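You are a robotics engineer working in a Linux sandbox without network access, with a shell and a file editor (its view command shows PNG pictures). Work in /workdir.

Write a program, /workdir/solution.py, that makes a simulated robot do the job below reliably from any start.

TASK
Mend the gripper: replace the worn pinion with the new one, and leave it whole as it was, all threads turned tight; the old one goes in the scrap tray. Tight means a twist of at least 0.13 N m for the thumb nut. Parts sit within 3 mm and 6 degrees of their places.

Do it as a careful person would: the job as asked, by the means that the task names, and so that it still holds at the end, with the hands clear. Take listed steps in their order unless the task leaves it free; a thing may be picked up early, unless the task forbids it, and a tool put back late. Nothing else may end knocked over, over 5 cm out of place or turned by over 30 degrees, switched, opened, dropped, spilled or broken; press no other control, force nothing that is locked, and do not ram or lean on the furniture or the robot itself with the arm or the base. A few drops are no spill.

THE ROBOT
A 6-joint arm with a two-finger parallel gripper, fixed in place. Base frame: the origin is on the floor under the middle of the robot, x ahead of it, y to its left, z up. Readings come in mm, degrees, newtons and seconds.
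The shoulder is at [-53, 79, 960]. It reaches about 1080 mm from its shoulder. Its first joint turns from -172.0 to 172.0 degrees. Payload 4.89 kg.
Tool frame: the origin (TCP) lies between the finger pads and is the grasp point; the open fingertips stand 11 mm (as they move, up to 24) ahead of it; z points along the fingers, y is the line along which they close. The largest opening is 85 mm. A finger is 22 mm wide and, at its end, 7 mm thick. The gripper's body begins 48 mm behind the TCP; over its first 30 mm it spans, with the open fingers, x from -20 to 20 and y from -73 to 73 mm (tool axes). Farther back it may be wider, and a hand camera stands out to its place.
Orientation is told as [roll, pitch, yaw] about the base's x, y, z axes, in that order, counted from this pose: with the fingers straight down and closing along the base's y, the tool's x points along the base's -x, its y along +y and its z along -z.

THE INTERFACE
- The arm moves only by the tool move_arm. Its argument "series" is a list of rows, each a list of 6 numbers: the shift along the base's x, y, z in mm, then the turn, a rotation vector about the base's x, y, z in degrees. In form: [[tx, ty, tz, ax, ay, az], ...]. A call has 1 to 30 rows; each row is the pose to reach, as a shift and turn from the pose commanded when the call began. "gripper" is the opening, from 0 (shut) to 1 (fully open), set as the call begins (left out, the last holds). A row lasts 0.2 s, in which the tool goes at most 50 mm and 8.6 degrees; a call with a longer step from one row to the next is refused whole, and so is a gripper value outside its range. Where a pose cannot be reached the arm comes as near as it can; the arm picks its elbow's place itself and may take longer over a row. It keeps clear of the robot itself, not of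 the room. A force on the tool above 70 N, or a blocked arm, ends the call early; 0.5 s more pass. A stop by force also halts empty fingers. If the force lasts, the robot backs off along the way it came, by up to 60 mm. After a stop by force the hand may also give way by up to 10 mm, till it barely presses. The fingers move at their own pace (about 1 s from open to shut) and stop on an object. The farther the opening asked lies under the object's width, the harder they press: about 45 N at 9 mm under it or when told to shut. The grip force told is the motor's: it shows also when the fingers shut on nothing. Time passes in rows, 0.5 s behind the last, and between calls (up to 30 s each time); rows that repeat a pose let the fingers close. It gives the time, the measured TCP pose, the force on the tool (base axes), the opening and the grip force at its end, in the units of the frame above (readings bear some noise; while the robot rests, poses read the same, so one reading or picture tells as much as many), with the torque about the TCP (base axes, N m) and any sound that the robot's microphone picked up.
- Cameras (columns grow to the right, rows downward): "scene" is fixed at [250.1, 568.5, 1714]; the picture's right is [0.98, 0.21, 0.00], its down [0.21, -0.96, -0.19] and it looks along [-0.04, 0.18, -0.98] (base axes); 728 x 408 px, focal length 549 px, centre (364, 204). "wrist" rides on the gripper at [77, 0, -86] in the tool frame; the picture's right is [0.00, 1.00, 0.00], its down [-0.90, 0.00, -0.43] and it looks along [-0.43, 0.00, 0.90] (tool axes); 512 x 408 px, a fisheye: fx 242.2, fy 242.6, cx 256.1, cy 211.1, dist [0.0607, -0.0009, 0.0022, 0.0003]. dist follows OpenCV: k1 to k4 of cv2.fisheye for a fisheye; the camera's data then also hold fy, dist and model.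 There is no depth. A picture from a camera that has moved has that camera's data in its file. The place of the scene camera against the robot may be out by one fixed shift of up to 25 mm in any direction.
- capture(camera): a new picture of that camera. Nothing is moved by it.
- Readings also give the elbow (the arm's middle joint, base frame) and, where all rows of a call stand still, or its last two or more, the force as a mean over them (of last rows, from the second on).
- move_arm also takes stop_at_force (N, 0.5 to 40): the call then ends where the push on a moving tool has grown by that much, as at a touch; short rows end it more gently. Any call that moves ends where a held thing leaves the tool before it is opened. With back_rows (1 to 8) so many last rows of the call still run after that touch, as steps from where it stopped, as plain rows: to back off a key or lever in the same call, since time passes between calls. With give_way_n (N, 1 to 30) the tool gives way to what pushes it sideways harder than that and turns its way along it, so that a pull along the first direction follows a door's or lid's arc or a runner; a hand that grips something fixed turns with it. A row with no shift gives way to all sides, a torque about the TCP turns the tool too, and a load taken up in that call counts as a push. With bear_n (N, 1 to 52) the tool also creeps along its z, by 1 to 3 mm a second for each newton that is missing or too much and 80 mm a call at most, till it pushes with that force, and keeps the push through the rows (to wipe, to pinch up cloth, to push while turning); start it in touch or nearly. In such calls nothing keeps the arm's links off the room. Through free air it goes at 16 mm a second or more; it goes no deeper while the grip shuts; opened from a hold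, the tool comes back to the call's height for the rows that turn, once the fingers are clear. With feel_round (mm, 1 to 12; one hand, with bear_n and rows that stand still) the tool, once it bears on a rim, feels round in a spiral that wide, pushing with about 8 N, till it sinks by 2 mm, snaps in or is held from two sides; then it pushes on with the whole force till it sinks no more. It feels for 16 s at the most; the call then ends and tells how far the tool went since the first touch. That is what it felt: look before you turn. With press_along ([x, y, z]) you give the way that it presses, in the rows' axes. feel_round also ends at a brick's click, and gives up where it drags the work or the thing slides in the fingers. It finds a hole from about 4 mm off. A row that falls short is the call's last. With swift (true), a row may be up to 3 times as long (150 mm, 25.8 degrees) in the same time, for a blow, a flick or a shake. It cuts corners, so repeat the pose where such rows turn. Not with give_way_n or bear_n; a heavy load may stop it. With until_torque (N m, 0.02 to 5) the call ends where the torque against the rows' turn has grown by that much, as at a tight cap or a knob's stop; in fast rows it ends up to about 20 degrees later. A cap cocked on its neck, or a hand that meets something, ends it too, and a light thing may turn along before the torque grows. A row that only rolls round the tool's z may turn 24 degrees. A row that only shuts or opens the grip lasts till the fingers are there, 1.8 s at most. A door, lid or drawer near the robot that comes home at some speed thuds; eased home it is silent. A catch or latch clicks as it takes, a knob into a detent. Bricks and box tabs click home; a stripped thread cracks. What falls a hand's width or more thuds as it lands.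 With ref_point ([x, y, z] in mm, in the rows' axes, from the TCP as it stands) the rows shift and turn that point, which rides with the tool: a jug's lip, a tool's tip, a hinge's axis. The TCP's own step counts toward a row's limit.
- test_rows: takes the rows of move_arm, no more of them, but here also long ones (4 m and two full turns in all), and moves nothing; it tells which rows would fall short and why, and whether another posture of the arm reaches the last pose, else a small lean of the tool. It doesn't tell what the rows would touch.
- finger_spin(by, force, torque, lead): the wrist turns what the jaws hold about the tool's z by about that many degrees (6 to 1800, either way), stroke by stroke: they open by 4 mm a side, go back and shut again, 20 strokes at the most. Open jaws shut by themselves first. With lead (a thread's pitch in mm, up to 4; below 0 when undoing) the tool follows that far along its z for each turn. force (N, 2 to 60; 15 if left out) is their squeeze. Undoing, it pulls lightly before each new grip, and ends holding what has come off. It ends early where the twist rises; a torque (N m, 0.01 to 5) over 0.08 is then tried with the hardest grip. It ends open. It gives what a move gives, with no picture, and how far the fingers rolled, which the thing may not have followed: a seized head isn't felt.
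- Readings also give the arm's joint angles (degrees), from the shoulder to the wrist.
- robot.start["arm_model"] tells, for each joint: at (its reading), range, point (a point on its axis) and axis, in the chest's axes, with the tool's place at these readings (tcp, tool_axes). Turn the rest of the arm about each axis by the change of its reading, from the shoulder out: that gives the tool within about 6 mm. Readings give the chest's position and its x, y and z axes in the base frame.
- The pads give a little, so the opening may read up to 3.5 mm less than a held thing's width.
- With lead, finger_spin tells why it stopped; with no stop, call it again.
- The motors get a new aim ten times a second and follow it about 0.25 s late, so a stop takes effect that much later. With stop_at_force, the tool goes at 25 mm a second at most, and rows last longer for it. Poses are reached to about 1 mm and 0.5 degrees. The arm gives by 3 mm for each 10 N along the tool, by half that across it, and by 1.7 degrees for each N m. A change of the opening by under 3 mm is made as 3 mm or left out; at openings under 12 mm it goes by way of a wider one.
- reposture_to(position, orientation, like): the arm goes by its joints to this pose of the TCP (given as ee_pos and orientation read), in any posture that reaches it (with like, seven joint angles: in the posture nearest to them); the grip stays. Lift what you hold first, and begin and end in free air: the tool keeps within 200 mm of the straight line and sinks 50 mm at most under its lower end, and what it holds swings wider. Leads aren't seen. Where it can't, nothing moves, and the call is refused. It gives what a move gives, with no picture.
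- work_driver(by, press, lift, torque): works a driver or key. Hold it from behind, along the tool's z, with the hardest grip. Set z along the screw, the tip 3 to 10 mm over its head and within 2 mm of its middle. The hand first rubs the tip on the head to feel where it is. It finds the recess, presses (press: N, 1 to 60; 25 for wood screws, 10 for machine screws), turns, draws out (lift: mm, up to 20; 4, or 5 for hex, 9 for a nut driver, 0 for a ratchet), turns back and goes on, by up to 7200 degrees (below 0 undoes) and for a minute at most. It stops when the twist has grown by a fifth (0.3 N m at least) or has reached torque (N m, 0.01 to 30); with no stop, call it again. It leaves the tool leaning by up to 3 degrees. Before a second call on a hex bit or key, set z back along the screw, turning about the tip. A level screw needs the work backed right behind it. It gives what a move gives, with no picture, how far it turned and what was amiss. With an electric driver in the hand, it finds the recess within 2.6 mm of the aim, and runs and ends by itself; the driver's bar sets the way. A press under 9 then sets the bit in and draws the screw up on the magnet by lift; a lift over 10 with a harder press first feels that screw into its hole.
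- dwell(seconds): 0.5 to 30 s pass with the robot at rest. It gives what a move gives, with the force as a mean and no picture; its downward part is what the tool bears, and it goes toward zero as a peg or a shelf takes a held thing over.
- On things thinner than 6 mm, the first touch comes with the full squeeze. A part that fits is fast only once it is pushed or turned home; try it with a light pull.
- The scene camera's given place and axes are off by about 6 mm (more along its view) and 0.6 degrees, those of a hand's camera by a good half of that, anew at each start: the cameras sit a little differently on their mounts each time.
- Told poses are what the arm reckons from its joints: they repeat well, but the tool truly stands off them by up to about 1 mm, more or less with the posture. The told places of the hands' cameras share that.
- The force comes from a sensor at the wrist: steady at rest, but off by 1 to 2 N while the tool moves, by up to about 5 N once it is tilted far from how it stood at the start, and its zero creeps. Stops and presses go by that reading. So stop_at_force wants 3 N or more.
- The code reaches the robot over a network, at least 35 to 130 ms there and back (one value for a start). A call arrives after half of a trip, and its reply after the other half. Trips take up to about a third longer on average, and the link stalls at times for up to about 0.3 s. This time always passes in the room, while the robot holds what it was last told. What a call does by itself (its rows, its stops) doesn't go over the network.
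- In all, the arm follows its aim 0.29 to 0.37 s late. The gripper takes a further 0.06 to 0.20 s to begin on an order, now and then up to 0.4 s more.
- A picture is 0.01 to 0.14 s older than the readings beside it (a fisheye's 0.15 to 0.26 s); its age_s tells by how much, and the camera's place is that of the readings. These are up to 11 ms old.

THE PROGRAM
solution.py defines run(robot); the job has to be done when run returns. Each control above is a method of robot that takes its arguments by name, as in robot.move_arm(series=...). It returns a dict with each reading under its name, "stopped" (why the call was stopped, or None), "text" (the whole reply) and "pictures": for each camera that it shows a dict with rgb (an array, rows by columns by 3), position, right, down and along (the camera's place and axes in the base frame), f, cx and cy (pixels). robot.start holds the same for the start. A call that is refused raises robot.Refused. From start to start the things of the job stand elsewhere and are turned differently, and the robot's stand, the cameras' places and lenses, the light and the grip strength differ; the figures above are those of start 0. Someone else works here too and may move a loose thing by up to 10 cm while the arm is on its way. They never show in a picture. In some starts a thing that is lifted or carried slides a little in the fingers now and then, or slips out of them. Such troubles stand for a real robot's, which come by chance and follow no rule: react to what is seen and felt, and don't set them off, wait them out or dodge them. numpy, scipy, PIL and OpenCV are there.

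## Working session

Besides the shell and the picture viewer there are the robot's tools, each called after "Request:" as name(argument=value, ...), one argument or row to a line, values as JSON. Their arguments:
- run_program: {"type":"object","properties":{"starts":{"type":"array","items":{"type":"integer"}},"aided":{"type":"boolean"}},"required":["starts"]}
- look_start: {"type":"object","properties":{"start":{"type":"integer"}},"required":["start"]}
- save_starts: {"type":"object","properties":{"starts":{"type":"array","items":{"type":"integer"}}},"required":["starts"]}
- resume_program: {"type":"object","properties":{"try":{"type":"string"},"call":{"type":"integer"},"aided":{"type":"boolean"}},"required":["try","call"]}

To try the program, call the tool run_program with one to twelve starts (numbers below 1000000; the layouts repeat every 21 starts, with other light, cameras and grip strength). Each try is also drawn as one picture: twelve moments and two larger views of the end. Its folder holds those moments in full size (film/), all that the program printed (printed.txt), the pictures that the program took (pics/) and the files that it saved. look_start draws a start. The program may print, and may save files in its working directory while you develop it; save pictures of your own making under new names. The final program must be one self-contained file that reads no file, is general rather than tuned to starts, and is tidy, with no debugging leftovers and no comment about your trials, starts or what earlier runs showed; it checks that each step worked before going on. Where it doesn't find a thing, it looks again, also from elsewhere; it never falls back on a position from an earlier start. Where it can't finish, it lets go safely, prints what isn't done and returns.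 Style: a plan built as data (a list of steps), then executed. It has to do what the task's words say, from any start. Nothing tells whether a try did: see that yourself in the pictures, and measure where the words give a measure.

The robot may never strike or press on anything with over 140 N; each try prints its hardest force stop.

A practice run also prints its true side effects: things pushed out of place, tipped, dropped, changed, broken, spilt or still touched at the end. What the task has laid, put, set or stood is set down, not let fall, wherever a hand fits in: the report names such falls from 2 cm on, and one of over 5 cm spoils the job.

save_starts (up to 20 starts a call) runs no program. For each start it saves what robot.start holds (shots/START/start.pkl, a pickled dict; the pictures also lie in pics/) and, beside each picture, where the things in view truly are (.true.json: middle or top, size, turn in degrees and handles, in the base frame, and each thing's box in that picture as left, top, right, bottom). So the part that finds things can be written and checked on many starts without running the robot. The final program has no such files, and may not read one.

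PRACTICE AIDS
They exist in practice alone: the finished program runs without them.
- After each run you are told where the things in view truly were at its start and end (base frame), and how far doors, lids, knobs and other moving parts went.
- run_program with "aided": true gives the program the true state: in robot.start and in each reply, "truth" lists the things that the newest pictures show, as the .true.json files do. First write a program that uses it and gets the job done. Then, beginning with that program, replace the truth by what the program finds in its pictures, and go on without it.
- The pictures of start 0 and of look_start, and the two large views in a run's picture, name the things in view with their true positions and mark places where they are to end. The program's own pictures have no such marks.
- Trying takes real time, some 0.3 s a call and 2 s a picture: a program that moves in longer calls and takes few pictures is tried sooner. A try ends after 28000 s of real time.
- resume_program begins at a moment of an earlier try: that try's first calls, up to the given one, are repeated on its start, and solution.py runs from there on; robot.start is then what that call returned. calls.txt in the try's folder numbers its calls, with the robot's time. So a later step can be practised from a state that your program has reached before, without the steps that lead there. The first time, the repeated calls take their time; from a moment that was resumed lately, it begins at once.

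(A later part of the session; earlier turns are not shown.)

```bash
cd /workdir && cat src/c_view.py src/d_arm.py
```

```text
# ---------------------------------------------------------------- pictures

COLOURS = ("other", "wood", "dark", "dim", "grey", "brass", "brown", "orange", "red", "blue")
LOOKS_LIKE = {("dark", "dim"): 0.85, ("grey", "dim"): 0.7, ("brown", "dark"): 0.6,
              ("brown", "other"): 0.6, ("brown", "red"): 0.4}
# How well a pixel's label (column) speaks for a colour (row). The labels are the colours, the
# same again where a known thing accounts for them, and one for what is hidden.
PLAIN = np.array([[LOOKS_LIKE.get((a, b), a == b) for b in COLOURS] for a in COLOURS], np.float32)
EVIDENCE = np.c_[PLAIN, 0.3 * PLAIN, np.full(len(COLOURS), 0.25, np.float32)]


def name_colours(rgb):
    """Each pixel's index in COLOURS, judged against the bench's wood to cancel the lighting."""
    logs = np.log(cv2.GaussianBlur(rgb, (0, 0), 0.7) + 6)
    tones = np.dstack([logs.mean(2), logs[..., 0] - logs[..., 1], logs[..., 1] - logs[..., 2]])
    lit = tones[tones[..., 0] > 3.8]
    counts, reds, yellows = np.histogram2d(lit[:, 1], lit[:, 2], (30, 40), ((0, 0.6), (0.15, 0.95)))
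    counts = ndimage.gaussian_filter(counts, 1.5)
    peaks = np.argwhere((counts == ndimage.maximum_filter(counts, 5)) & (counts >= counts.max() / 8))
    i, j = peaks[peaks[:, 1].argmax()]
    wood = lit[(np.abs(lit[:, 1] - reds[i]) < 0.08) & (np.abs(lit[:, 2] - yellows[j]) < 0.1)]
    light, red, yellow = np.moveaxis(tones - (np.median(wood, 0) if len(wood) else 0), 2, 0)
    neutral = (red + yellow < -0.25) & (red > -0.33)
    rules = (("orange", (red > 0.4) & (yellow > 0.12)), ("red", red > 0.4),
             ("blue", (red < -0.33) & (yellow < -0.55) & (light > -1.9)),
             ("brass", (red > -0.05) & (yellow > 0.42)),
             ("brown", (red > 0.1) & (yellow > 0.08) & (light < -0.4)),
             ("grey", neutral & (light > -0.45)), ("dim", neutral & (light > -0.95)),
             ("dark", (light < -1.15) | (red + yellow < -0.25) & (light <= -0.9)),
             ("wood", (np.abs(red) < 0.12) & (np.abs(yellow) < 0.2)))
    return np.select([test for _, test in rules], [COLOURS.index(name) for name, _ in rules])


def blobs(colour, width, labels):
    """How much each pixel looks like the middle of a blob of this colour and about this width."""
    field = (EVIDENCE[COLOURS.index(colour)][labels] > 0.65).astype(np.float32)
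    blur = max(1.5, 0.3 * width)
    return cv2.GaussianBlur(field, (0, 0), blur) - cv2.GaussianBlur(field, (0, 0), 2.5 * blur)


class View:
    """A picture with its lens, the pose of its camera and, for the wrist's, that of the hand."""

    def __init__(self, picture, hand=None, opening=0.0):
        self.rgb = np.asarray(picture["rgb"], np.float32)
        self.colours = name_colours(self.rgb)
        self.size = np.array(self.rgb.shape[1::-1])
        self.focal = np.array([picture["f"], picture.get("fy", picture["f"])])
        self.centre = np.array([picture["cx"], picture["cy"]])
        self.bend = picture["dist"] if picture.get("model") == "fisheye" else None
        u, _, vt = np.linalg.svd(np.array([picture[k] for k in ("right", "down", "along")]).T)
        self.camera = frame(*picture["position"])
        self.camera[:3, :3] = u @ vt
        self.hand = hand
        self.blockers = [] if hand is None else [(hand_shape(round(opening), False), hand)]

    def from_hand(self):
        """The same picture, with the hand's frame in place of the base's."""
        view = copy(self)
        view.camera, view.hand = inv(self.hand) @ self.camera, frame()
        view.blockers = [(self.blockers[0][0], frame())]
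        return view

    def stretch(self, angle):
        return np.polyval([*self.bend[::-1], 1.0], angle ** 2)

    def pixels(self, points, camera=None):
        local = carry(inv(self.camera if camera is None else camera), points)
        flat, depth = local[..., :2], local[..., 2:]
        if self.bend is None:
            return self.centre + self.focal * flat / np.maximum(depth, 1.0)
        radius = np.linalg.norm(flat, axis=-1, keepdims=True) + 1e-9
        angle = np.minimum(np.arctan2(radius, depth), 1.6)
        return self.centre + self.focal * flat / radius * angle * self.stretch(angle)

    def rays(self, pixels):
        flat = (np.asarray(pixels, float) - self.centre) / self.focal
        radius = np.linalg.norm(flat, axis=-1, keepdims=True) + 1e-9
        angle = np.arctan(radius)
        if self.bend is not None:
            for _ in range(8):
                angle = radius / self.stretch(angle)
        local = np.concatenate([flat / radius * np.sin(angle), np.cos(angle)], -1)
        return local @ self.camera[:3, :3].T

    def on_level(self, pixels, z):
        rays, eye = self.rays(pixels), self.camera[:3, 3]
        return eye + rays * (z - eye[2]) / np.minimum(rays[..., 2:], -1e-3)

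    def inside(self, pixels, margin=0.0):
        within = np.all((pixels >= margin) & (pixels <= self.size - 1 - margin), axis=-1)
        if self.bend is not None:
            within &= np.linalg.norm(pixels - self.centre, axis=-1) < 1.1 * self.focal[0] - margin
        return within

    def paint(self, shape, pose, corner=(0, 0), size=None):
        """The shape's colours as this camera would see them, within a window."""
        width, height = self.size if size is None else size
        canvas = np.zeros((height, width), np.uint8)
        eye = carry(inv(pose), self.camera[:3, 3])
        middles = np.array([s.middle for s in shape.solids])
        behind = np.triu([s.hides(middles, eye, -0.01) for s in shape.solids], 1).any(0)
        for k in np.argsort(np.where(behind, -1, 1) * np.arange(len(middles))):
            solid = shape.solids[k]
            points = np.vstack([solid.corners, solid.edges[::8, 0]])
            pixels = np.round((self.pixels(carry(pose, points)) - corner) * 8)
            cv2.fillConvexPoly(canvas, cv2.convexHull(pixels.astype(np.int32)),
                               COLOURS.index(solid.colour), shift=3)
        return canvas

    def clear(self, others=()):
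        """The pixels that show neither the hand nor the given (shape, pose) pairs."""
        taken = ~self.inside(lattice(*map(np.arange, self.size)).swapaxes(0, 1), 1)
        for shape, pose in (*self.blockers, *others):
            taken |= self.paint(shape, pose) > 0
        return ~ndimage.binary_dilation(taken, iterations=2)

    def labels(self, others=()):
        """Each pixel's column in EVIDENCE, where these (shape, pose) pairs are known."""
        known = np.zeros(self.colours.shape, bool)
        for shape, pose in others:
            canvas = self.paint(shape, pose)
            for index in {COLOURS.index(solid.colour) for solid in shape.solids}:
                near = cv2.dilate((canvas == index).astype(np.uint8), np.ones((5, 5))) > 0
                known |= near & (PLAIN[index][self.colours] > 0.65)
        return np.where(self.clear(), self.colours + len(COLOURS) * known, -1)

    def scores(self, shape, pose, labels, slack):
        """How well the shape's picture fits the labels, for each slide by up to slack pixels."""
        scores = np.zeros((2 * slack + 1,) * 2)
        pixels = self.pixels(carry(pose, shape.corners))
        rim = max(2, int(0.12 * np.ptp(pixels, axis=0).min()))
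        corner = np.floor(pixels.min(0)).astype(int) - 2 * rim
        size = np.ceil(pixels.max(0)).astype(int) + 2 * rim - corner
        if size.max() > 600 or not self.inside(pixels.mean(0)):
            return scores
        canvas = self.paint(shape, pose, corner, size)
        ring = ndimage.binary_dilation(canvas > 0, iterations=rim) & (canvas == 0)
        columns, rows = (np.arange(c - slack, c + s + slack) for c, s in zip(corner, size))
        window = np.ix_(rows.clip(0, self.size[1] - 1), columns.clip(0, self.size[0] - 1))
        areas = np.bincount(canvas.ravel())[1:]
        shares = areas ** 0.7 / max((areas ** 0.7).sum(), 1)
        for index in np.flatnonzero(areas) + 1:
            share = shares[index - 1]
            stencil = share * ((canvas == index) / areas[index - 1] - ring / ring.sum())
            scores += cv2.matchTemplate(EVIDENCE[index][labels[window]], stencil.astype(np.float32),
                                        cv2.TM_CCORR)
        return scores

    def likeness(self, shape, pose, labels, slack):
        """The best score within a slide of slack pixels, and the pose that it stands for."""
        scores = self.scores(shape, pose, labels, slack)
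        shift = np.array(np.unravel_index(scores.argmax(), scores.shape))[::-1] - slack
        middle = carry(pose, shape.middle)
        moved = self.on_level(self.pixels(middle) + shift, middle[2])
        return scores.max(), frame(*(moved - middle)) @ pose

    def scale(self, point):
        """Pixels to a millimetre at this point."""
        return self.focal[0] / np.linalg.norm(self.camera[:3, 3] - point)

    def sample(self, image, points):
        """The image's values where these points show."""
        pixels = np.round(self.pixels(points)).astype(int).clip(0, self.size - 1)
        return image[pixels[..., 1], pixels[..., 0]]

    def search(self, shape, cues, stances, wanted, others=()):
        """Looks for the shape at blobs of the cues' (colour, width) where wanted(point) holds.

        stances are its possible poses at x = y = 0. Returns (score, pose) pairs, the best first.
        """
        labels = self.labels(others)
        middles = [carry(stance, shape.middle) for stance in stances]
        height = middles[0][2]
        scale = self.focal[0] / (self.camera[2, 3] - height)
        slack = int(0.5 * np.ptp(shape.corners, axis=0).max() * scale) + 2
        found = []
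        for colour, width in cues:
            field = blobs(colour, width * scale, labels)
            highest = ndimage.maximum_filter(field, int(max(6, 1.2 * width * scale)))
            peaks = np.argwhere((field == highest) & (field > 0.04))
            peaks = peaks[np.argsort(-field[tuple(peaks.T)]), ::-1]
            for peak in [p for p in peaks if wanted(self.on_level(p, height))][:5]:
                tries = [self.likeness(shape, frame(*self.on_level(peak, middle[2]) - middle) @ stance,
                                       labels, slack) for stance, middle in zip(stances, middles)]
                tries.sort(key=first, reverse=True)
                found.append(max((self.likeness(shape, pose, labels, 4) for _, pose in tries[:4]),
                                 key=first))
        return sorted((pair for pair in found if wanted(pair[1][:3, 3])), key=first, reverse=True)

    def find_edges(self, shape, pose, camera, blockers, reach):
        """Pairs each visible edge sample with the nearest strong edge of the picture."""
        eye = camera[:3, 3]
        shown = shape.outline(carry(inv(pose), eye))
        points = carry(pose, shape.edges[shown, 0])
        pixels = self.pixels(points, camera)
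        runs = self.pixels(points + 0.1 * shape.edges[shown, 1] @ pose[:3, :3].T, camera) - pixels
        scale = np.linalg.norm(runs, axis=1) + 1e-9
        keep = self.inside(pixels, reach + 2)
        for other, place in (*self.blockers, *blockers):
            keep &= ~other.hides(carry(inv(place), points), carry(inv(place), eye), 1.0)
        if not keep.any():
            return np.zeros((0, 3)), np.zeros((0, 2)), np.zeros((0, 2)), np.zeros(0)
        shown, pixels, scale = shown[keep], pixels[keep], scale[keep]
        runs = runs[keep] / scale[:, None]
        normals = runs[:, ::-1] * [1, -1]
        outward = pixels - self.pixels(carry(pose, shape.edges[shown, 4]), camera)
        normals[np.einsum("ij,ij->i", normals, outward) < 0] *= -1
        offsets = np.arange(-reach - 1, reach + 1.01, 0.5)
        line = pixels[:, None] + offsets[:, None] * normals[:, None]
        profile = sum(cv2.remap(self.rgb, (line + k * runs[:, None]).astype(np.float32), None,
                                cv2.INTER_CUBIC) for k in (-0.7, 0.0, 0.7)) / 3
        change = profile[:, 2:] - profile[:, :-2]
        slope = np.linalg.norm(change, axis=2) * ~(shape.dark[shown, None] & (change.sum(2) < 0))
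        left, mid, right = slope[:, :-2], slope[:, 1:-1], slope[:, 2:]
        offsets = offsets[2:-2]
        merit = np.sqrt(mid) * (mid >= left) * (mid > right) * np.exp(-(offsets / reach) ** 2)
        best = np.arange(len(merit)), merit.argmax(1)
        left, mid, right = left[best], mid[best], right[best]
        shift = offsets[best[1]] + 0.25 * (right - left) / np.maximum(2 * mid - left - right, 1e-3)
        weights = (shape.weights[shown] * (merit[best] > 0) * mid ** 2 / (mid ** 2 + 15 ** 2)
                   * np.minimum(scale * 10, 1.0))
        shift = np.where(weights > 0, shift, 0.0)
        return shape.edges[shown, 0], pixels + shift[:, None] * normals, normals, weights


def fit_edges(arrange, spreads, reaches=(5, 3, 2, 2)):
    """Finds the numbers for which the models' edges fall on the pictures' edges.

    arrange(numbers) lists (view, camera, shape, pose, blockers); spreads tells how far each number
    is expected from zero. Returns the numbers and the share of the edges that agree.
    """
    spreads = np.asarray(spreads, float)
    free = np.flatnonzero(spreads)
    numbers = np.zeros(len(spreads))

    def misses(values, pairs):
        return np.concatenate([
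            np.einsum("ij,ij->i", view.pixels(carry(pose, points), camera) - found, normals)
            for (view, camera, _, pose, _), (points, found, normals, _)
            in zip(arrange(values), pairs)])

    for reach in reaches:
        pairs = [view.find_edges(shape, pose, camera, blockers, reach)
                 for view, camera, shape, pose, blockers in arrange(numbers)]
        weights = np.concatenate([pair[3] for pair in pairs])
        miss = misses(numbers, pairs)
        slopes = np.array([(misses(numbers + 0.01 * np.eye(len(numbers))[k], pairs) - miss) / 0.01
                           for k in free]).T
        step = np.zeros(len(free))
        for _ in range(6):
            trust = weights / (1 + ((miss + slopes @ step) / (0.25 * reach)) ** 2)
            prior = spreads[free] ** -2.0
            step = -np.linalg.solve(slopes.T * trust @ slopes + np.diag(prior),
                                    slopes.T * trust @ miss + prior * numbers[free])
        numbers[free] += step
    agree = (np.abs(miss + slopes @ step) < 0.8) & (weights > 0.05)
    return numbers, agree.sum() / max(len(agree), 20)


def fit_pose(views, shape, pose, spreads, others=(), reaches=(5, 3, 2, 2)):
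    """Refines a pose: shifts along the base's axes and turns about the shape's middle."""
    middle = frame(*carry(pose, shape.middle))

    def moved(numbers):
        return middle @ frame(*numbers) @ inv(middle) @ pose

    numbers, agreement = fit_edges(
        lambda x: [(view, view.camera, shape, moved(x), others) for view in views], spreads, reaches)
    return moved(numbers), agreement


class Album:
    """Pictures of one part from several sides, for telling how it lies on or over a floor."""

    def __init__(self, views, shape, others, floor):
        self.views, self.shape, self.others, self.floor = views, shape, others, floor
        self.pages = [(view, view.labels(others)) for view in views]

    def centre(self, cues, near):
        """The point in space, near a guess, at which all the pictures show the cues' colours."""
        steps = np.arange(-66, 67, 4)
        points = lattice(near[0] + steps, near[1] + steps, self.floor + 76 + steps).reshape(-1, 3)
        total = sum(view.sample(blobs(colour, width * view.scale(near), labels), points)
                    for view, labels in self.pages for colour, width in cues)
        return points[total.argmax()]

    def matcher(self, middle, across, up):
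        """A function that shifts a pose near this point to its best score, and gives both."""
        steps = np.linspace(-across, across, min(2 * int(across), 36) + 1)
        shifts = lattice(steps, steps, np.arange(-up, up + 1, 2)).reshape(-1, 3)
        slides = [np.round(view.pixels(middle + shifts) - view.pixels(middle)).astype(int)
                  for view in self.views]
        slack = np.abs(slides).max()

        def match(pose):
            total = sum(view.scores(self.shape, pose, labels, slack)[tuple((slide + slack).T[::-1])]
                        for (view, labels), slide in zip(self.pages, slides))
            total[carry(pose, self.shape.corners)[:, 2].min() + shifts[:, 2] < self.floor - 3] = -9
            return total.max() / len(self.views), frame(*shifts[total.argmax()]) @ pose

        return match

    def polish(self, pose, axes):
        """Turns a pose about these axes, and shifts it, for as long as its score grows."""
        match = self.matcher(carry(pose, self.shape.middle), 4, 4)
        score, pose = match(pose)
        for angle in (14, 10, 7, 4):
            for axis in axes:
                middle = frame(*carry(pose, self.shape.middle))
                tries = [match(middle @ frame(0, 0, 0, *np.multiply(axis, turn)) @ inv(middle) @ pose)
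                         for turn in (angle, -angle)]
                score, pose = max((score, pose), *tries, key=first)
        return pose

    def merit(self, pose, spreads):
        """Fits a pose to the edges; gives their agreement plus its score, and the pose."""
        pose, agreement = fit_pose(self.views, self.shape, pose, spreads, self.others, (4, 3, 2, 2))
        scores = [view.scores(self.shape, pose, labels, 1).max() for view, labels in self.pages]
        return agreement + np.mean(scores), pose


def tooth_phase(view, pose):
    """The turn that brings a pinion model's teeth onto those in the picture, and how plain they are."""
    angles = np.radians(np.arange(0, 360, 2.0))
    rings = np.array([np.c_[r * np.cos(angles), r * np.sin(angles), np.full(len(angles), TOOTH_HEIGHT - 1)]
                      for r in (12.5, 13.5, 14.5)])
    points, eye = carry(pose, rings), view.camera[:3, 3]
    shown = ~NEW_PINION.solids[1].hides(rings, carry(inv(pose), eye), 0.5)
    for other, place in view.blockers:
        shown &= ~other.hides(carry(inv(place), points), carry(inv(place), eye), 1.0)
    blue = cv2.remap(view.rgb[..., 2], view.pixels(points).astype(np.float32), None, cv2.INTER_CUBIC)
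    smooth = ndimage.gaussian_filter1d(np.array([blue * shown, shown], float), 8, mode="wrap")
    ripple = (blue - smooth[0] / np.maximum(smooth[1], 1e-3)) * shown
    wave = (ripple * np.exp(14j * (angles - np.pi / 2))).sum()
    return np.degrees(np.angle(wave)) / 14, abs(wave) / max(np.abs(ripple).sum(), 1e-3)


# ---------------------------------------------------------------- the arm
# An aim is the six numbers of frame() for the hand; its last, the yaw, may pass a half turn.

class Setback(Exception):
    """Something went wrong that another attempt may put right."""


class Slipped(Setback):
    """The held part has left the jaws."""


class GiveUp(Exception):
    """The job can't be carried on."""


UP = np.array([0.0, 0.0, 1.0, 0.0, 0.0, 0.0])


def raised(aim, height):
    return aim + height * UP


def rolled(aim, angle):
    return np.add(aim, (0, 0, 0, 0, 0, angle))


def between(start, end, step=40.0, turn=7.5, roll=20.0):
    """Aims from just after start to end, spaced so that each is one row."""
    change = np.subtract(end, start)
    tilt = np.linalg.norm(change[3:5])
    only_rolls = tilt < 1e-6 and np.abs(change[:3]).max() < 2
    turning = (tilt + abs(change[5])) / (roll if only_rolls else turn)
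    count = int(max(1, np.ceil(max(np.linalg.norm(change[:3]) / step, turning) - 1e-6)))
    return [start + change * (k + 1) / count for k in range(count)]


class Arm:
    """Motion in absolute aims, on top of the robot's relative rows."""

    STRETCH = 812.0
    ROLL = 168.0
    HOUSING = np.vstack([level(disc(55, 10), 0), level(disc(40, 8), -40), [(0, 0, -57)]])

    def __init__(self, robot):
        self.robot, self.reply = robot, robot.start
        chest = np.array(self.reply["chest axes"]).T
        self.shoulder = self.reply["chest position"] + chest @ self.reply["arm_model"]["point"][0]
        self.aim = self.where()
        self.opening = 85.0
        self.holding = False

    def wrist(self, aim):
        """The middles of the three wrist joints, from the hand's end, and the first joint's swing."""
        pose = frame(*aim)
        last = carry(pose, (0, 0, 242))
        x, y, _ = last - self.shoulder
        swing = np.arctan2(y, x) - np.arcsin(134 / max(np.hypot(x, y), 134))
        across = np.array([-np.sin(swing), np.cos(swing), 0.0])
        link = np.cross(across, pose[:3, 2])
        middle = last - 100 * link / np.linalg.norm(link)
        return np.array([last, middle, middle - 134 * across]), np.degrees(swing)

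    def housings(self, aim):
        """Points on the undersides of the wrist joints' housings."""
        return (self.wrist(aim)[0][:, None] + self.HOUSING).reshape(-1, 3)

    def posture(self, aim):
        """How far the arm is stretched, how its last joint is rolled and how its first is swung."""
        joints, swing = self.wrist(aim)
        x, y, _ = rot([*aim[3:5], 0.0]).T @ (joints[0] - joints[1])
        roll = swing + wrap(np.degrees(np.arctan2(y, x)) - swing) - aim[5]
        return np.linalg.norm(joints[2] - self.shoulder), roll, swing

    def aim_for(self, pose):
        """The aim for a pose of the hand, with the yaw that keeps the last joint in its range."""
        aim = unframe(pose)
        roll = self.posture(aim)[1]
        return rolled(aim, roll - wrap(roll))

    def reaches(self, aim):
        stretch, roll, _ = self.posture(aim)
        return stretch <= self.STRETCH and abs(roll) <= self.ROLL

    def leaned(self, aim):
        """The aim with the fingers leaned outwards just enough for the arm to get there."""
        aim = np.array(aim, float)
        swing = np.radians(self.posture(aim)[2])
        for _ in range(160):
            if self.posture(aim)[0] <= self.STRETCH:
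                break
            aim[3:5] += 0.5 * np.sin(swing), -0.5 * np.cos(swing)
        return aim

    def pose(self):
        pose = frame(*self.reply["ee_pos"])
        pose[:3, :3] = Rotation.from_euler("xyz", self.reply["orientation"], True).as_matrix()
        return pose

    def where(self):
        return self.aim_for(self.pose())

    def heard(self, sound):
        return sound in str(self.reply.get("heard", ""))

    def take(self, reply):
        """Notes a reply, and sees to it that what was held is still there."""
        self.reply = reply
        if self.holding and ("left the tool" in str(reply["stopped"]) or reply["grip_width"] < 6):
            self.holding, self.aim = False, self.where()
            raise Slipped("it slipped out of the jaws")

    def follow(self, aims, opening=None, **options):
        """Runs through the aims, one a row. Tells whether it got to the last."""
        if opening is not None:
            self.opening, self.holding, options["gripper"] = opening, False, opening / 85
        for done in range(0, len(aims), 30):
            start, batch = frame(*self.aim), aims[done:done + 30]
            rows = [[*(aim[:3] - self.aim[:3]), *rotvec(frame(*aim) @ inv(start))] for aim in batch]
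            self.take(self.robot.move_arm(series=np.array(rows).tolist(), **options))
            options.pop("gripper", None)
            if self.reply["stopped"] or "out of reach" in self.reply["text"]:
                self.aim = self.where()
                return False
            self.aim = np.array(batch[-1])
        return True

    def go(self, *stops, opening=None, step=40.0):
        """Moves through free air, leaning where the arm's reach asks for it."""
        aims = [self.aim]
        for start, stop in zip((self.aim, *stops), stops):
            for aim in between(start, stop, step):
                aims += between(aims[-1], self.leaned(aim), 1.2 * step, 8.3)
        if not self.follow(aims[1:], opening):
            raise Setback("the arm was stopped on its way")

    def settle(self, aim, opening=None):
        """Goes to an aim in free air and takes out a miss that is more than the arm's scatter."""
        aim = self.leaned(aim)
        for _ in range(3):
            self.go(aim, opening=opening)
            miss, opening = self.where() - aim, None
            far = np.abs(miss) > (0.9, 0.9, 0.9, 0.38, 0.38, 0.6)
            self.aim = aim + miss * np.where(far, 0.85, (0.3, 0.3, 0.3, 0, 0, 0))
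            if not far.any():
                break

    def feel(self, aim, force, gently=6.0):
        """Moves towards an aim, slowly over its last stretch. Tells whether it touched something."""
        way = aim - self.aim
        near = aim - way * min(1.0, gently / max(np.linalg.norm(way[:3]), 1e-6))
        aims = between(self.aim, near, 4.8) + between(near, aim, 1.2)
        return not self.follow(aims, stop_at_force=force)

    def reach_in(self, aim, offset, opening):
        """Brings the open jaws to an aim from a little way off, feeling for anything in the way."""
        self.settle(aim + offset, opening)
        self.expect_free()
        if self.feel(aim, 7, gently=2) and np.linalg.norm((self.where() - aim)[:3]) > 2:
            raise Setback("the hand met something on its way in")

    def expect_free(self):
        if np.linalg.norm(self.reply["force"]) > 14:
            raise Setback("the hand touches something")

    def feel_round(self):
        """Bears down lightly and feels round for the place where the held part sinks."""
        self.follow([self.aim] * 2, bear_n=8, feel_round=2)
        self.aim = self.where()

    def rest(self):
        """Stands still for a moment; gives the push on the hand upwards and the torque about z."""
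        self.take(self.robot.dwell(seconds=0.5))
        return np.array([self.reply["force"][2], self.reply["moment"][2]])

    def tug(self, height):
        """Pulls lightly upwards, and tells whether the gripped part held on."""
        self.aim = start = self.where()
        before = self.rest()[0]
        self.follow(between(start, raised(start, height), 1.2))
        pull, rise = before - self.rest()[0], self.where()[2] - start[2]
        held_on = pull > 2 and rise < height - 1
        if held_on:
            self.follow([start])
        return held_on

    def set_jaws(self, opening):
        self.follow([self.aim], opening)
        return self.reply["grip_width"]

    def grip(self, width, less=4.0):
        """Shuts the jaws on something that should be this wide, or a little less."""
        found = self.set_jaws(0)
        if not width - less <= found <= width + 4:
            raise Setback(f"the jaws shut to {found:.0f} mm, not to about {width:.0f} mm")
        self.holding = True
```

```bash
cd /workdir && cat src/e_bench.py src/f_eyes.py
```

```text
# ---------------------------------------------------------------- the bench

class Part:
    """One thing and what is known of it."""

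    def __init__(self, name):
        self.name = name
        self.kind = KINDS[name.removeprefix("left ").removeprefix("right ")]
        self.shape, self.toothed = self.kind.shape, self.kind.period == TOOTH_PITCH
        self.state = "lost"      # or missing, mounted, held, loose
        self.pose = None         # where it is, or last was
        self.seat = None         # where it belongs in the gripper
        self.grip = None         # its pose in the hand
        self.hold = None         # how it was last gripped
        self.kept = None         # a place on the bench that is kept free for it
        self.fell = False        # it may lie anyhow
        self.laid = False        # it was set down by the hand where it is
        self.turns = THREAD      # by how many turns a nut is on its thread
        self.misses = []         # poses of the hand from which it could not be gripped

    @property
    def upright(self):
        return tilt_of(self.pose) < 5

    @property
    def bottom(self):
        return carry(self.pose, self.shape.corners)[:, 2].min()


class Bench:
    """Where the gripper's stand and the parts are, and a map of the rest of the bench."""

    CELL = 2.0
    CELLS = 600

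    def __init__(self):
        self.parts = {name: Part(name) for name in SEATS}
        self.stand = None
        self.bare = np.zeros((self.CELLS, self.CELLS), bool)
        self.board = ~self.bare
        self.clutter = np.zeros(self.bare.shape, np.float32)

    @property
    def top(self):
        return self.stand[2, 3] - STAND_HEIGHT

    def set_stand(self, pose):
        self.stand = pose
        for name, part in self.parts.items():
            part.seat = pose @ SEATS[name]
            if name not in ("new pinion", "tray"):
                part.state, part.pose = "mounted", part.seat

    def things(self, skip=None):
        """(shape, pose) of the stand and of every part that is known to stand somewhere."""
        return [(GEARBOX, self.stand)] + [
            (part.shape, part.pose) for part in self.parts.values()
            if part is not skip and part.state in ("mounted", "loose")]

    def others(self, part):
        """The things to tell a part from. A cover that fell may lie where the gearbox would show."""
        things = self.things(part)
        return [(STAND, self.stand), *things[1:]] if part.name == "cover" and part.fell else things

    def cells(self, points):
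        """The map's columns and rows under these points."""
        flat = carry(inv(self.stand), points)[..., :2] / self.CELL + self.CELLS / 2
        return np.round(flat).astype(np.int32).clip(0, self.CELLS - 1)

    def under(self, chart, points):
        cells = self.cells(points)
        return chart[cells[..., 1], cells[..., 0]]

    def chart(self, views):
        """Maps the bare wood and, with a generous height, whatever else isn't a known thing."""
        steps = (np.arange(self.CELLS) - self.CELLS / 2) * self.CELL
        x, y = np.meshgrid(steps, steps)
        points = carry(self.stand, np.dstack([x, y, np.full(x.shape, -STAND_HEIGHT)]))
        wood, foreign = np.zeros((2, *x.shape), bool)
        for view in views:
            seen = view.sample(view.clear(self.things()), points)
            colours = np.array(COLOURS)[view.sample(view.colours, points)]
            wood |= seen & (colours == "wood")
            foreign |= seen & (colours != "wood") & (colours != "brown")
        patches, _ = ndimage.label(ndimage.binary_opening(wood, iterations=2))
        wood = patches == np.bincount(patches[patches > 0]).argmax()
        for shape, pose in self.things()[1:]:
            wood |= self.footprint(shape.corners, pose, 20) & ~foreign
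        board = np.zeros(x.shape, np.uint8)
        cv2.fillConvexPoly(board, cv2.convexHull(np.argwhere(wood)[:, ::-1].astype(np.int32)), 1)
        foreign = ndimage.binary_opening(foreign & ~wood & ((board > 0) | (y > 0)), iterations=7)
        depth = ndimage.distance_transform_edt(foreign) * self.CELL
        self.bare, self.board = wood, board > 0
        self.clutter = (foreign * np.minimum(90 + 2 * depth, 300)).astype(np.float32)

    def footprint(self, corners, pose, margin=0):
        patch = np.zeros(self.bare.shape, np.uint8)
        outline = cv2.convexHull(self.cells(carry(pose, corners)))
        cv2.fillConvexPoly(patch, outline, 1)
        cv2.polylines(patch, [outline], True, 1, max(1, int(2 * margin / self.CELL)))
        return patch > 0

    def heights(self, skip=None, under=np.inf):
        """How high things stand over the bench in each cell, but for those that hang over a level.

        While a part that fell is lost, it is reckoned to stand anywhere on the gripper.
        """
        heights, things = self.clutter.copy(), self.things(skip)
        for part in self.parts.values():
            if part.fell and part.state == "lost":
                top = KNOB_TOP + part.shape.corners[:, 2].max()
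                things.append((Shape(Solid(prism(slab(200, 72), 0, top))), self.stand))
        for shape, pose in things:
            for solid in shape.solids:
                levels = carry(pose, solid.corners)[:, 2] - self.top
                if levels.min() < under:
                    patch = self.footprint(solid.corners, pose)
                    heights[patch] = np.maximum(heights[patch], levels.max())
        return heights

    def sheltered(self, part):
        """Whether a part lies under the gripper's body, wholly or in part."""
        x, y, z = carry(inv(self.stand) @ part.pose, cloud(part.shape)).T
        return np.any((np.abs(x) < 95) & (np.abs(y) < 31) & (z < HEADWAY - STAND_HEIGHT - 10))

    def hidden(self, point, eye, skip=None):
        return any(shape.hides(carry(inv(pose), [point]), carry(inv(pose), eye), 0)[0]
                   for shape, pose in self.things(skip))

    def in_tray(self, point):
        tray = self.parts["tray"]
        return tray.state == "loose" and np.all(np.abs(carry(inv(tray.pose), point)[:2]) < (56, 46))

    def floor_at(self, point):
        """The height of what a small thing at this point lies on: bench, tray or base plate."""
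        if self.in_tray(point):
            return self.top + TRAY_FLOOR
        if np.all(np.abs(carry(inv(self.stand), point)[:2]) < (60, 50)):
            return self.top + 6
        return self.top

    def parking(self, part, pose):
        """Free places for a part that is turned as in this pose: near it, with room all round."""
        heights = self.heights(part)
        for other in self.parts.values():
            if other is not part and other.state == "mounted" and other.kept is not None:
                heights[self.footprint(other.shape.corners, other.kept)] = KNOB_TOP
        rooms = [ndimage.distance_transform_edt(free) * self.CELL
                 for free in (self.bare, heights == 0, heights < 50)]
        wishes = (65, 65 if part.kind is KINDS["finger"] else 40, 70)
        spots = carry(self.stand, [(x, y, -STAND_HEIGHT) for x in range(-400, 401, 20)
                                   for y in range(-220, 101, 15)])
        places = []
        for turn in (0, 45, -45, 90, -90, 135, -135, 180):
            stance = part.shape.rest(frame(rz=turn) @ pose)
            points = spots[:, None] + carry(stance, cloud(part.shape)[::7])
            gaps = np.array([self.under(room, points).min(1) for room in rooms]).T
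            costs = (np.linalg.norm(spots[:, :2] - pose[:2, 3], axis=1)
                     + 6 * np.maximum(wishes - gaps, 0).sum(1) + abs(turn) + 60 * (turn % 90 > 0))
            places += [(costs[k], spots[k], stance) for k in np.flatnonzero(gaps.min(1) > 15)]
        places.sort(key=lambda place: place[0])
        return (frame(*spot) @ stance for _, spot, stance in places[:1200])


class Terrain:
    """Tells how near points come to the things that stand higher than a ground level."""

    GROWTHS = (0, 4, 8, 14, 22)

    def __init__(self, bench, skip=None, ground=0.0, under=np.inf):
        self.bench, self.ground = bench, ground
        heights = (bench.heights(skip, under) + bench.top).astype(np.float32)
        heights[heights < ground + 2] = 0
        self.grown = [cv2.dilate(heights, cv2.getStructuringElement(
            cv2.MORPH_ELLIPSE, (int(2 * growth / bench.CELL) + 1,) * 2)) for growth in self.GROWTHS]

    def clearance(self, points):
        columns, rows = self.bench.cells(points).T
        return min(self.GROWTHS[-1], *(
            max(inner, (points[:, 2] - grown[rows, columns]).min(initial=np.inf))
            for inner, grown in zip((-100, *self.GROWTHS), self.grown)))

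    def headroom(self, points):
        return (points[..., 2] - self.bench.under(self.grown[3], points)).min()


# ---------------------------------------------------------------- looking

class Looking:
    """Moves the hand about over the bench and finds things with its camera."""

    BENCH_GUESS = 740.0

    def __init__(self, robot):
        self.robot, self.arm, self.bench = robot, Arm(robot), Bench()
        self.parts = self.bench.parts
        self.mount = inv(self.arm.pose()) @ View(robot.start["pictures"]["wrist"]).camera
        self.held = None
        self.way_out = UP

    @property
    def heading(self):
        return unframe(self.bench.stand)[5]

    def view(self):
        self.arm.rest()
        picture = self.robot.capture(camera="wrist")["pictures"]["wrist"]
        view = View(picture, self.arm.pose(), self.arm.reply["grip_width"])
        view.camera = view.hand @ self.mount
        if self.held:
            view.blockers.append((self.held.shape, view.hand @ self.held.grip))
        return view

    def bulk(self, aim, opening):
        """Points on the hand, on the wrist and on what is held, at this aim."""
        points = cloud(hand_shape(round(opening)))
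        if self.held:
            points = np.vstack([cloud(hand_shape(round(self.held.hold.width))),
                                carry(self.held.grip, cloud(self.held.shape)) - (0, 0, 12)])
        return np.vstack([carry(frame(*aim), points), self.arm.housings(aim)])

    def travel(self, goal, opening=None):
        """Goes up, across at a height that clears everything on the way, and down."""
        arm, terrain = self.arm, Terrain(self.bench, self.held)
        height = max(arm.aim[2], goal[2])
        start, end = raised(arm.aim, height - arm.aim[2]), raised(goal, height - goal[2])
        points = np.vstack([self.bulk(aim, max(arm.opening, opening or 0))
                            for aim in [start] + between(start, end, 12)])
        lift = max(0.0, 15 - terrain.headroom(points))
        if np.linalg.norm(end[:2] - start[:2]) > 30:
            lift = max(lift, self.bench.top + 72 - points[:, 2].min())
        if opening is not None and height + lift > arm.aim[2] + 5:
            arm.go(raised(start, lift))
        self.way_out = UP
        arm.go(raised(start, lift), raised(end, lift), goal, opening=opening)
        arm.expect_free()

    def look(self, part, point, height, yaw, past=55):
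        """Takes a picture with the hand about this high over a point and this far past it."""
        arm, terrain = self.arm, Terrain(self.bench, self.held)
        options = []
        for turn, back in product((0, 30, -30, 60, -60, 90, -90, 135, -135, 180), (0, 35, 70)):
            hand = frame(*point, rz=yaw + turn) @ frame(past - back, 0, height)
            aim = arm.leaned(arm.aim_for(hand))
            lift = max(0, 15 - terrain.headroom(self.bulk(aim, 76)))
            eye = carry(frame(*raised(aim, lift)), self.mount[:3, 3])
            hidden = self.bench.hidden(np.add(point, (0, 0, 12)), eye, part)
            if arm.reaches(raised(aim, lift)):
                options.append((lift + 0.5 * abs(turn) + back + 200 * hidden, raised(aim, lift)))
        if not options:
            raise Setback("there is no reaching over the place to be looked at")
        self.travel(min(options, key=first)[1], None if self.held else 76)
        return self.view()

    def look_from(self, x, y, z, yaw):
        """Takes a picture with the camera at this place in the stand's frame."""
        hand = self.bench.stand @ frame(x, y, z, rz=yaw) @ frame(*-self.mount[:3, 3])
        self.travel(self.arm.aim_for(hand), None if self.held else 85)
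        return self.view()

    def stand_in(self, view, near=None):
        """The pose of the whole gripper in a picture, with its y away from the robot, or None."""
        def wanted(point):
            if near is None:
                return 400 < np.linalg.norm((point - self.arm.shoulder)[:2]) < 1050
            return np.linalg.norm(point[:2] - near[:2, 3]) < 160

        height = self.BENCH_GUESS + STAND_HEIGHT if near is None else near[2, 3]
        for z in height + np.array([0, -50, 50]):
            poses = [frame(z=z, rz=yaw) for yaw in range(-90, 90, 12)]
            for cue in (("brass", 22), ("grey", 56)):
                for score, pose in view.search(WHOLE, [cue], poses, wanted)[:1]:
                    pose, agreement = fit_pose([view], WHOLE, pose, (20, 20, 30, 0, 0, 8),
                                               reaches=(6, 5, 4, 3, 2, 2))
                    if score > 0.45 and agreement > 0.6:
                        away = pose[:3, 1] @ (pose[:3, 3] - self.arm.shoulder) > 0
                        return pose @ frame(rz=0 if away else 180)
        return None

    def discover(self):
        """Finds the gripper roughly: by the scene camera, else by sweeping the hand's camera."""
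        arm = self.arm
        for swing in (None, 60, 20, 100, -20, 140):
            guess = None
            if swing is not None:
                post = arm.aim_for(frame(*arm.shoulder, rz=swing) @ frame(540, 0, 150))
                arm.go(raised(arm.aim, max(0, post[2] - arm.aim[2])), post, opening=85)
                guess = self.stand_in(self.view())
            if guess is None:
                guess = self.stand_in(View(self.robot.capture(camera="scene")["pictures"]["scene"]))
            if guess is not None:
                self.bench.set_stand(guess)
                view = self.look_from(0, -150, 335, 90)
                pose = self.stand_in(view, guess)
                if pose is not None:
                    self.bench.set_stand(pose)
                    return view
        raise GiveUp("the gripper was not found")

    def calibrate(self, views):
        """Fits the gripper's pose and the camera's seat on the hand to pictures from all round."""
        stand, mount = self.bench.stand, self.mount

        def seated(x):
            return frame(x[0], x[1]) @ mount @ frame(0, 0, 0, *x[2:5])

        def arrange(x):
            pose = stand @ frame(*x[5:8], rz=x[8])
            return [(view, view.hand @ seated(x), WHOLE, pose, ()) for view in views]

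        agreement, x = max((fit_edges(arrange, (3, 3, 0.5, 0.5, 0.5, 6, 6, 6, 2),
                                      (*range(widest, 3, -2), 3, 2, 2))[::-1]
                            for widest in (10, 14, 22)), key=first)
        if agreement < 0.72:
            raise Setback("the pictures of the gripper don't agree")
        self.mount = seated(x)
        self.bench.set_stand(stand @ frame(*x[5:8], rz=x[8]))

    def touch_top(self, part, margin):
        """Feels with the shut jaws how much higher than expected a mounted part's top is."""
        arm = self.arm
        top = part.shape.corners[:, 2].max()
        aim = arm.aim_for(frame(*part.seat[:3, 3], rz=self.heading) @ frame(z=top + tip_reach(0)))
        self.travel(raised(aim, 2 * margin + 25), 0)
        arm.settle(raised(aim, 2 * margin + 10))
        if not arm.feel(raised(aim, -margin), 4, gently=2 * margin):
            raise Setback(f"the {part.name} was not felt")
        excess = arm.where()[2] + 0.2 - aim[2]
        arm.go(raised(arm.aim, 60))
        return excess

    def survey(self):
        """Finds the gripper, the tray and the new pinion, and maps the bench round them."""
        bench, cover = self.bench, self.parts["cover"]
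        views = [self.discover()]
        views += [self.look_from(*place) for place in (
            (-220, -150, 305, 90), (200, -150, 305, 90), (40, -10, 220, 180), (0, -50, 220, 90),
            (-40, -10, 220, 0), (0, 15, 220, -45))]
        self.calibrate(views)
        error = frame(z=self.touch_top(cover, 18))
        self.mount = error @ self.mount
        bench.set_stand(error @ bench.stand)
        for view in views:
            view.camera = view.hand @ self.mount
        bench.chart(views)
        for name in ("tray", "new pinion"):
            part = self.parts[name]
            part.pose = bench.stand
            if not any(self.spot(part, view, 520) for view in views):
                self.find(part)
        bench.chart(views)
        cover.kept = next(bench.parking(cover, cover.pose), None)

    def refine(self, part, views, pose):
        """The pose of a part that rests on something level, from its edges."""
        upright = tilt_of(pose) < 5
        turn = 0 if upright and part.kind.period < 90 else 8
        pose, agreement = fit_pose(views, part.shape, pose, (3, 3, 0, 0, 0, turn),
                                   self.bench.others(part), (4, 3, 2, 2))
        if upright and part.toothed:
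            pose = pose @ frame(rz=tooth_phase(views[-1], pose)[0])
        return pose, agreement

    def sightings(self, part, view, centre, radius, floor, fallen):
        """(score, pose) of what looks like the part on this floor within a radius, the best first."""
        bench = self.bench

        def wanted(point):
            return (np.linalg.norm(point[:2] - centre[:2]) < radius
                    and bench.under(bench.board, point)
                    and (part.name == "tray" or bench.under(bench.clutter, point) < 130))

        poses = [frame(z=floor) @ pose for tilt in (part.kind.tilts if fallen else [(0, 0)])
                 for pose in stances(part.kind, tilt)]
        return view.search(part.shape, part.kind.cues, poses, wanted, bench.others(part))

    def spot(self, part, view, radius):
        """Searches one picture for a part that stands upright within a radius of its last place."""
        bench = self.bench
        found = self.sightings(part, view, part.pose[:3, 3], radius, bench.top, False)
        if part.fell or not found or found[0][0] < part.kind.likeness:
            return False
        pose = found[0][1]
        middle = carry(pose, part.shape.middle)
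        rise = 0 if part.name == "tray" else bench.floor_at(middle) - bench.top
        pose = frame(*view.on_level(view.pixels(middle), middle[2] + rise) - middle) @ pose
        part.pose, part.state = self.refine(part, [view], pose)[0], "loose"
        return True

    def judge(self, part, views, near):
        """The merit and the pose that best explain pictures of a fallen part near a point."""
        bench, shape = self.bench, part.shape
        album = Album(views, shape, bench.others(part), bench.top)
        middle = album.centre(part.kind.cues, near)
        match = album.matcher(middle, 0.25 * np.ptp(shape.corners, axis=0).max() + 6, 16)

        def placed(stance):
            floor = max(bench.top, middle[2] - carry(stance, shape.middle)[2])
            return match(frame(*middle[:2], floor) @ stance)

        found = [(*max(map(placed, stances(part.kind, tilt)), key=first), tilt)
                 for tilt in (*part.kind.tilts, *leanings(part.kind))]
        verdicts = []
        for _, pose, tilt in sorted(found, key=first, reverse=True)[:6]:
            merit, free = album.merit(album.polish(pose, np.eye(3)), (2, 2, 2, 4, 4, 4))
            verdicts.append((merit - 0.12, free))
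            if tilt in part.kind.tilts:
                pose = album.polish(pose, [(0, 0, 1)])
                rise = bench.floor_at(middle) - carry(pose, shape.corners)[:, 2].min()
                verdicts.append(album.merit(frame(z=rise * (rise > -8)) @ pose,
                                            (2, 2, 2 * (rise <= -8), 0, 0, 5)))
        return max(verdicts, key=first)

    def examine(self, part, pose):
        """Looks closely from three sides at what may be a fallen part, and notes how it lies."""
        middle, part.state = carry(pose, part.shape.middle), "lost"
        floor = carry(pose, part.shape.corners)[:, 2].min()
        views = [self.look(part, (*middle[:2], floor), 105, self.heading + turn, 0)
                 for turn in (90, -30, 210)]
        merit, pose = self.judge(part, views, middle)
        if merit < part.kind.merit:
            return False
        part.pose, part.state = pose, "loose"
        part.fell = not part.upright or part.bottom > self.bench.top + 8
        if not part.fell:
            part.pose = self.refine(part, views, pose)[0]
        return True

    def hunt(self, part, view, radius, examined):
        """Searches a picture for a part that lies anyhow, on the bench or on the gripper."""
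        bench = self.bench
        found = (self.sightings(part, view, part.pose[:3, 3], radius, bench.top, True)
                 + self.sightings(part, view, bench.stand[:3, 3], 100, bench.top + 95, True))
        for score, pose in sorted(found, key=first, reverse=True)[:2]:
            if score > 0.7 * part.kind.likeness and all(apart(pose, p) > 25 for p in examined):
                examined.append(pose)
                if self.examine(part, pose):
                    return True
        return False

    def in_seat(self, part, heights=(0,)):
        """Looks for a part in or over its seat from opposite sides, which cancels camera errors."""
        views = []
        for turn in (180, 0):
            hand = part.seat @ frame(z=part.kind.grasp + 52, rz=turn)
            self.travel(self.arm.aim_for(hand), part.kind.width + 25)
            views.append(self.view())
        self.review(views[-1])
        agreement, pose = max((fit_pose(views, part.shape, frame(z=z) @ part.seat,
                                        (1, 1, 0, 0, 0, 0), (), (3, 2, 2))[::-1] for z in heights),
                              key=first)
        if agreement < 0.6 or apart(pose, part.seat) > 3:
            return False
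        part.pose = pose
        return True

    def search(self, part):
        """Looks for a part round its last place, then all over the bench, at last in any stance."""
        part.state = "lost"
        place, examined = (*part.pose[:2, 3], self.bench.top), []
        pin_bare = all(self.parts[name].state != "mounted" for name in ("worn pinion", "new pinion"))

        def views():
            for height, yaw in ((170, self.arm.aim[5]), (230, self.heading + 90), (200, self.heading)):
                yield self.look(part, place, height, yaw), 260
            for post in ((-220, -150, 305, 90), (0, -230, 260, 90), (220, -150, 305, 90),
                         (160, 20, 240, 150), (0, 60, 260, -50), (-160, 20, 240, 30)):
                yield self.look_from(*post), 800

        if (part.fell and part.toothed and pin_bare and apart(part.pose, part.seat) < 25
                and not part.misses and self.in_seat(part, range(0, 15, 2))):
            part.state = "loose"
            return True
        return (not part.fell and any(self.spot(part, *view) for view in views())
                or any(self.hunt(part, *view, examined) for view in views()))

    def find(self, part):
        if not self.search(part):
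            raise GiveUp(f"the {part.name} was not found")

    def still_there(self, part, view):
        """Checks a loose part against a picture; the pose of one that stands is brought up to date."""
        score, pose = view.likeness(part.shape, part.pose, view.labels(self.bench.others(part)), 6)
        if part.fell:
            there = (score > 0.7 * part.kind.likeness or part.bottom > self.bench.top + 40
                     or self.bench.sheltered(part))
        else:
            pose, agreement = self.refine(part, [view], pose)
            there = score > part.kind.likeness and agreement > 0.4
            part.pose = pose if there else part.pose
        part.state = "loose" if there else "lost"
        return there

    def locate(self, part):
        """Makes sure where a part that is off the gripper now is."""
        if part.state != "loose" or not self.still_there(
                part, self.look(part, (*part.pose[:2, 3], part.bottom), 170, self.arm.aim[5])):
            self.find(part)

    def review(self, view):
        """Notices loose parts that are no longer where they were."""
        for part in self.parts.values():
            if part.state == "loose" and not part.fell and view.inside(
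                    view.pixels(carry(part.pose, part.shape.corners)), 4).all():
                others = self.bench.others(part)
                in_sight = view.clear(others)[view.paint(part.shape, part.pose) > 0].mean() > 0.8
                score, _ = view.likeness(part.shape, part.pose, view.labels(others), 4)
                if in_sight and score < part.kind.likeness - 0.13:
                    part.state = "lost"
                    self.spot(part, view, 150)
```

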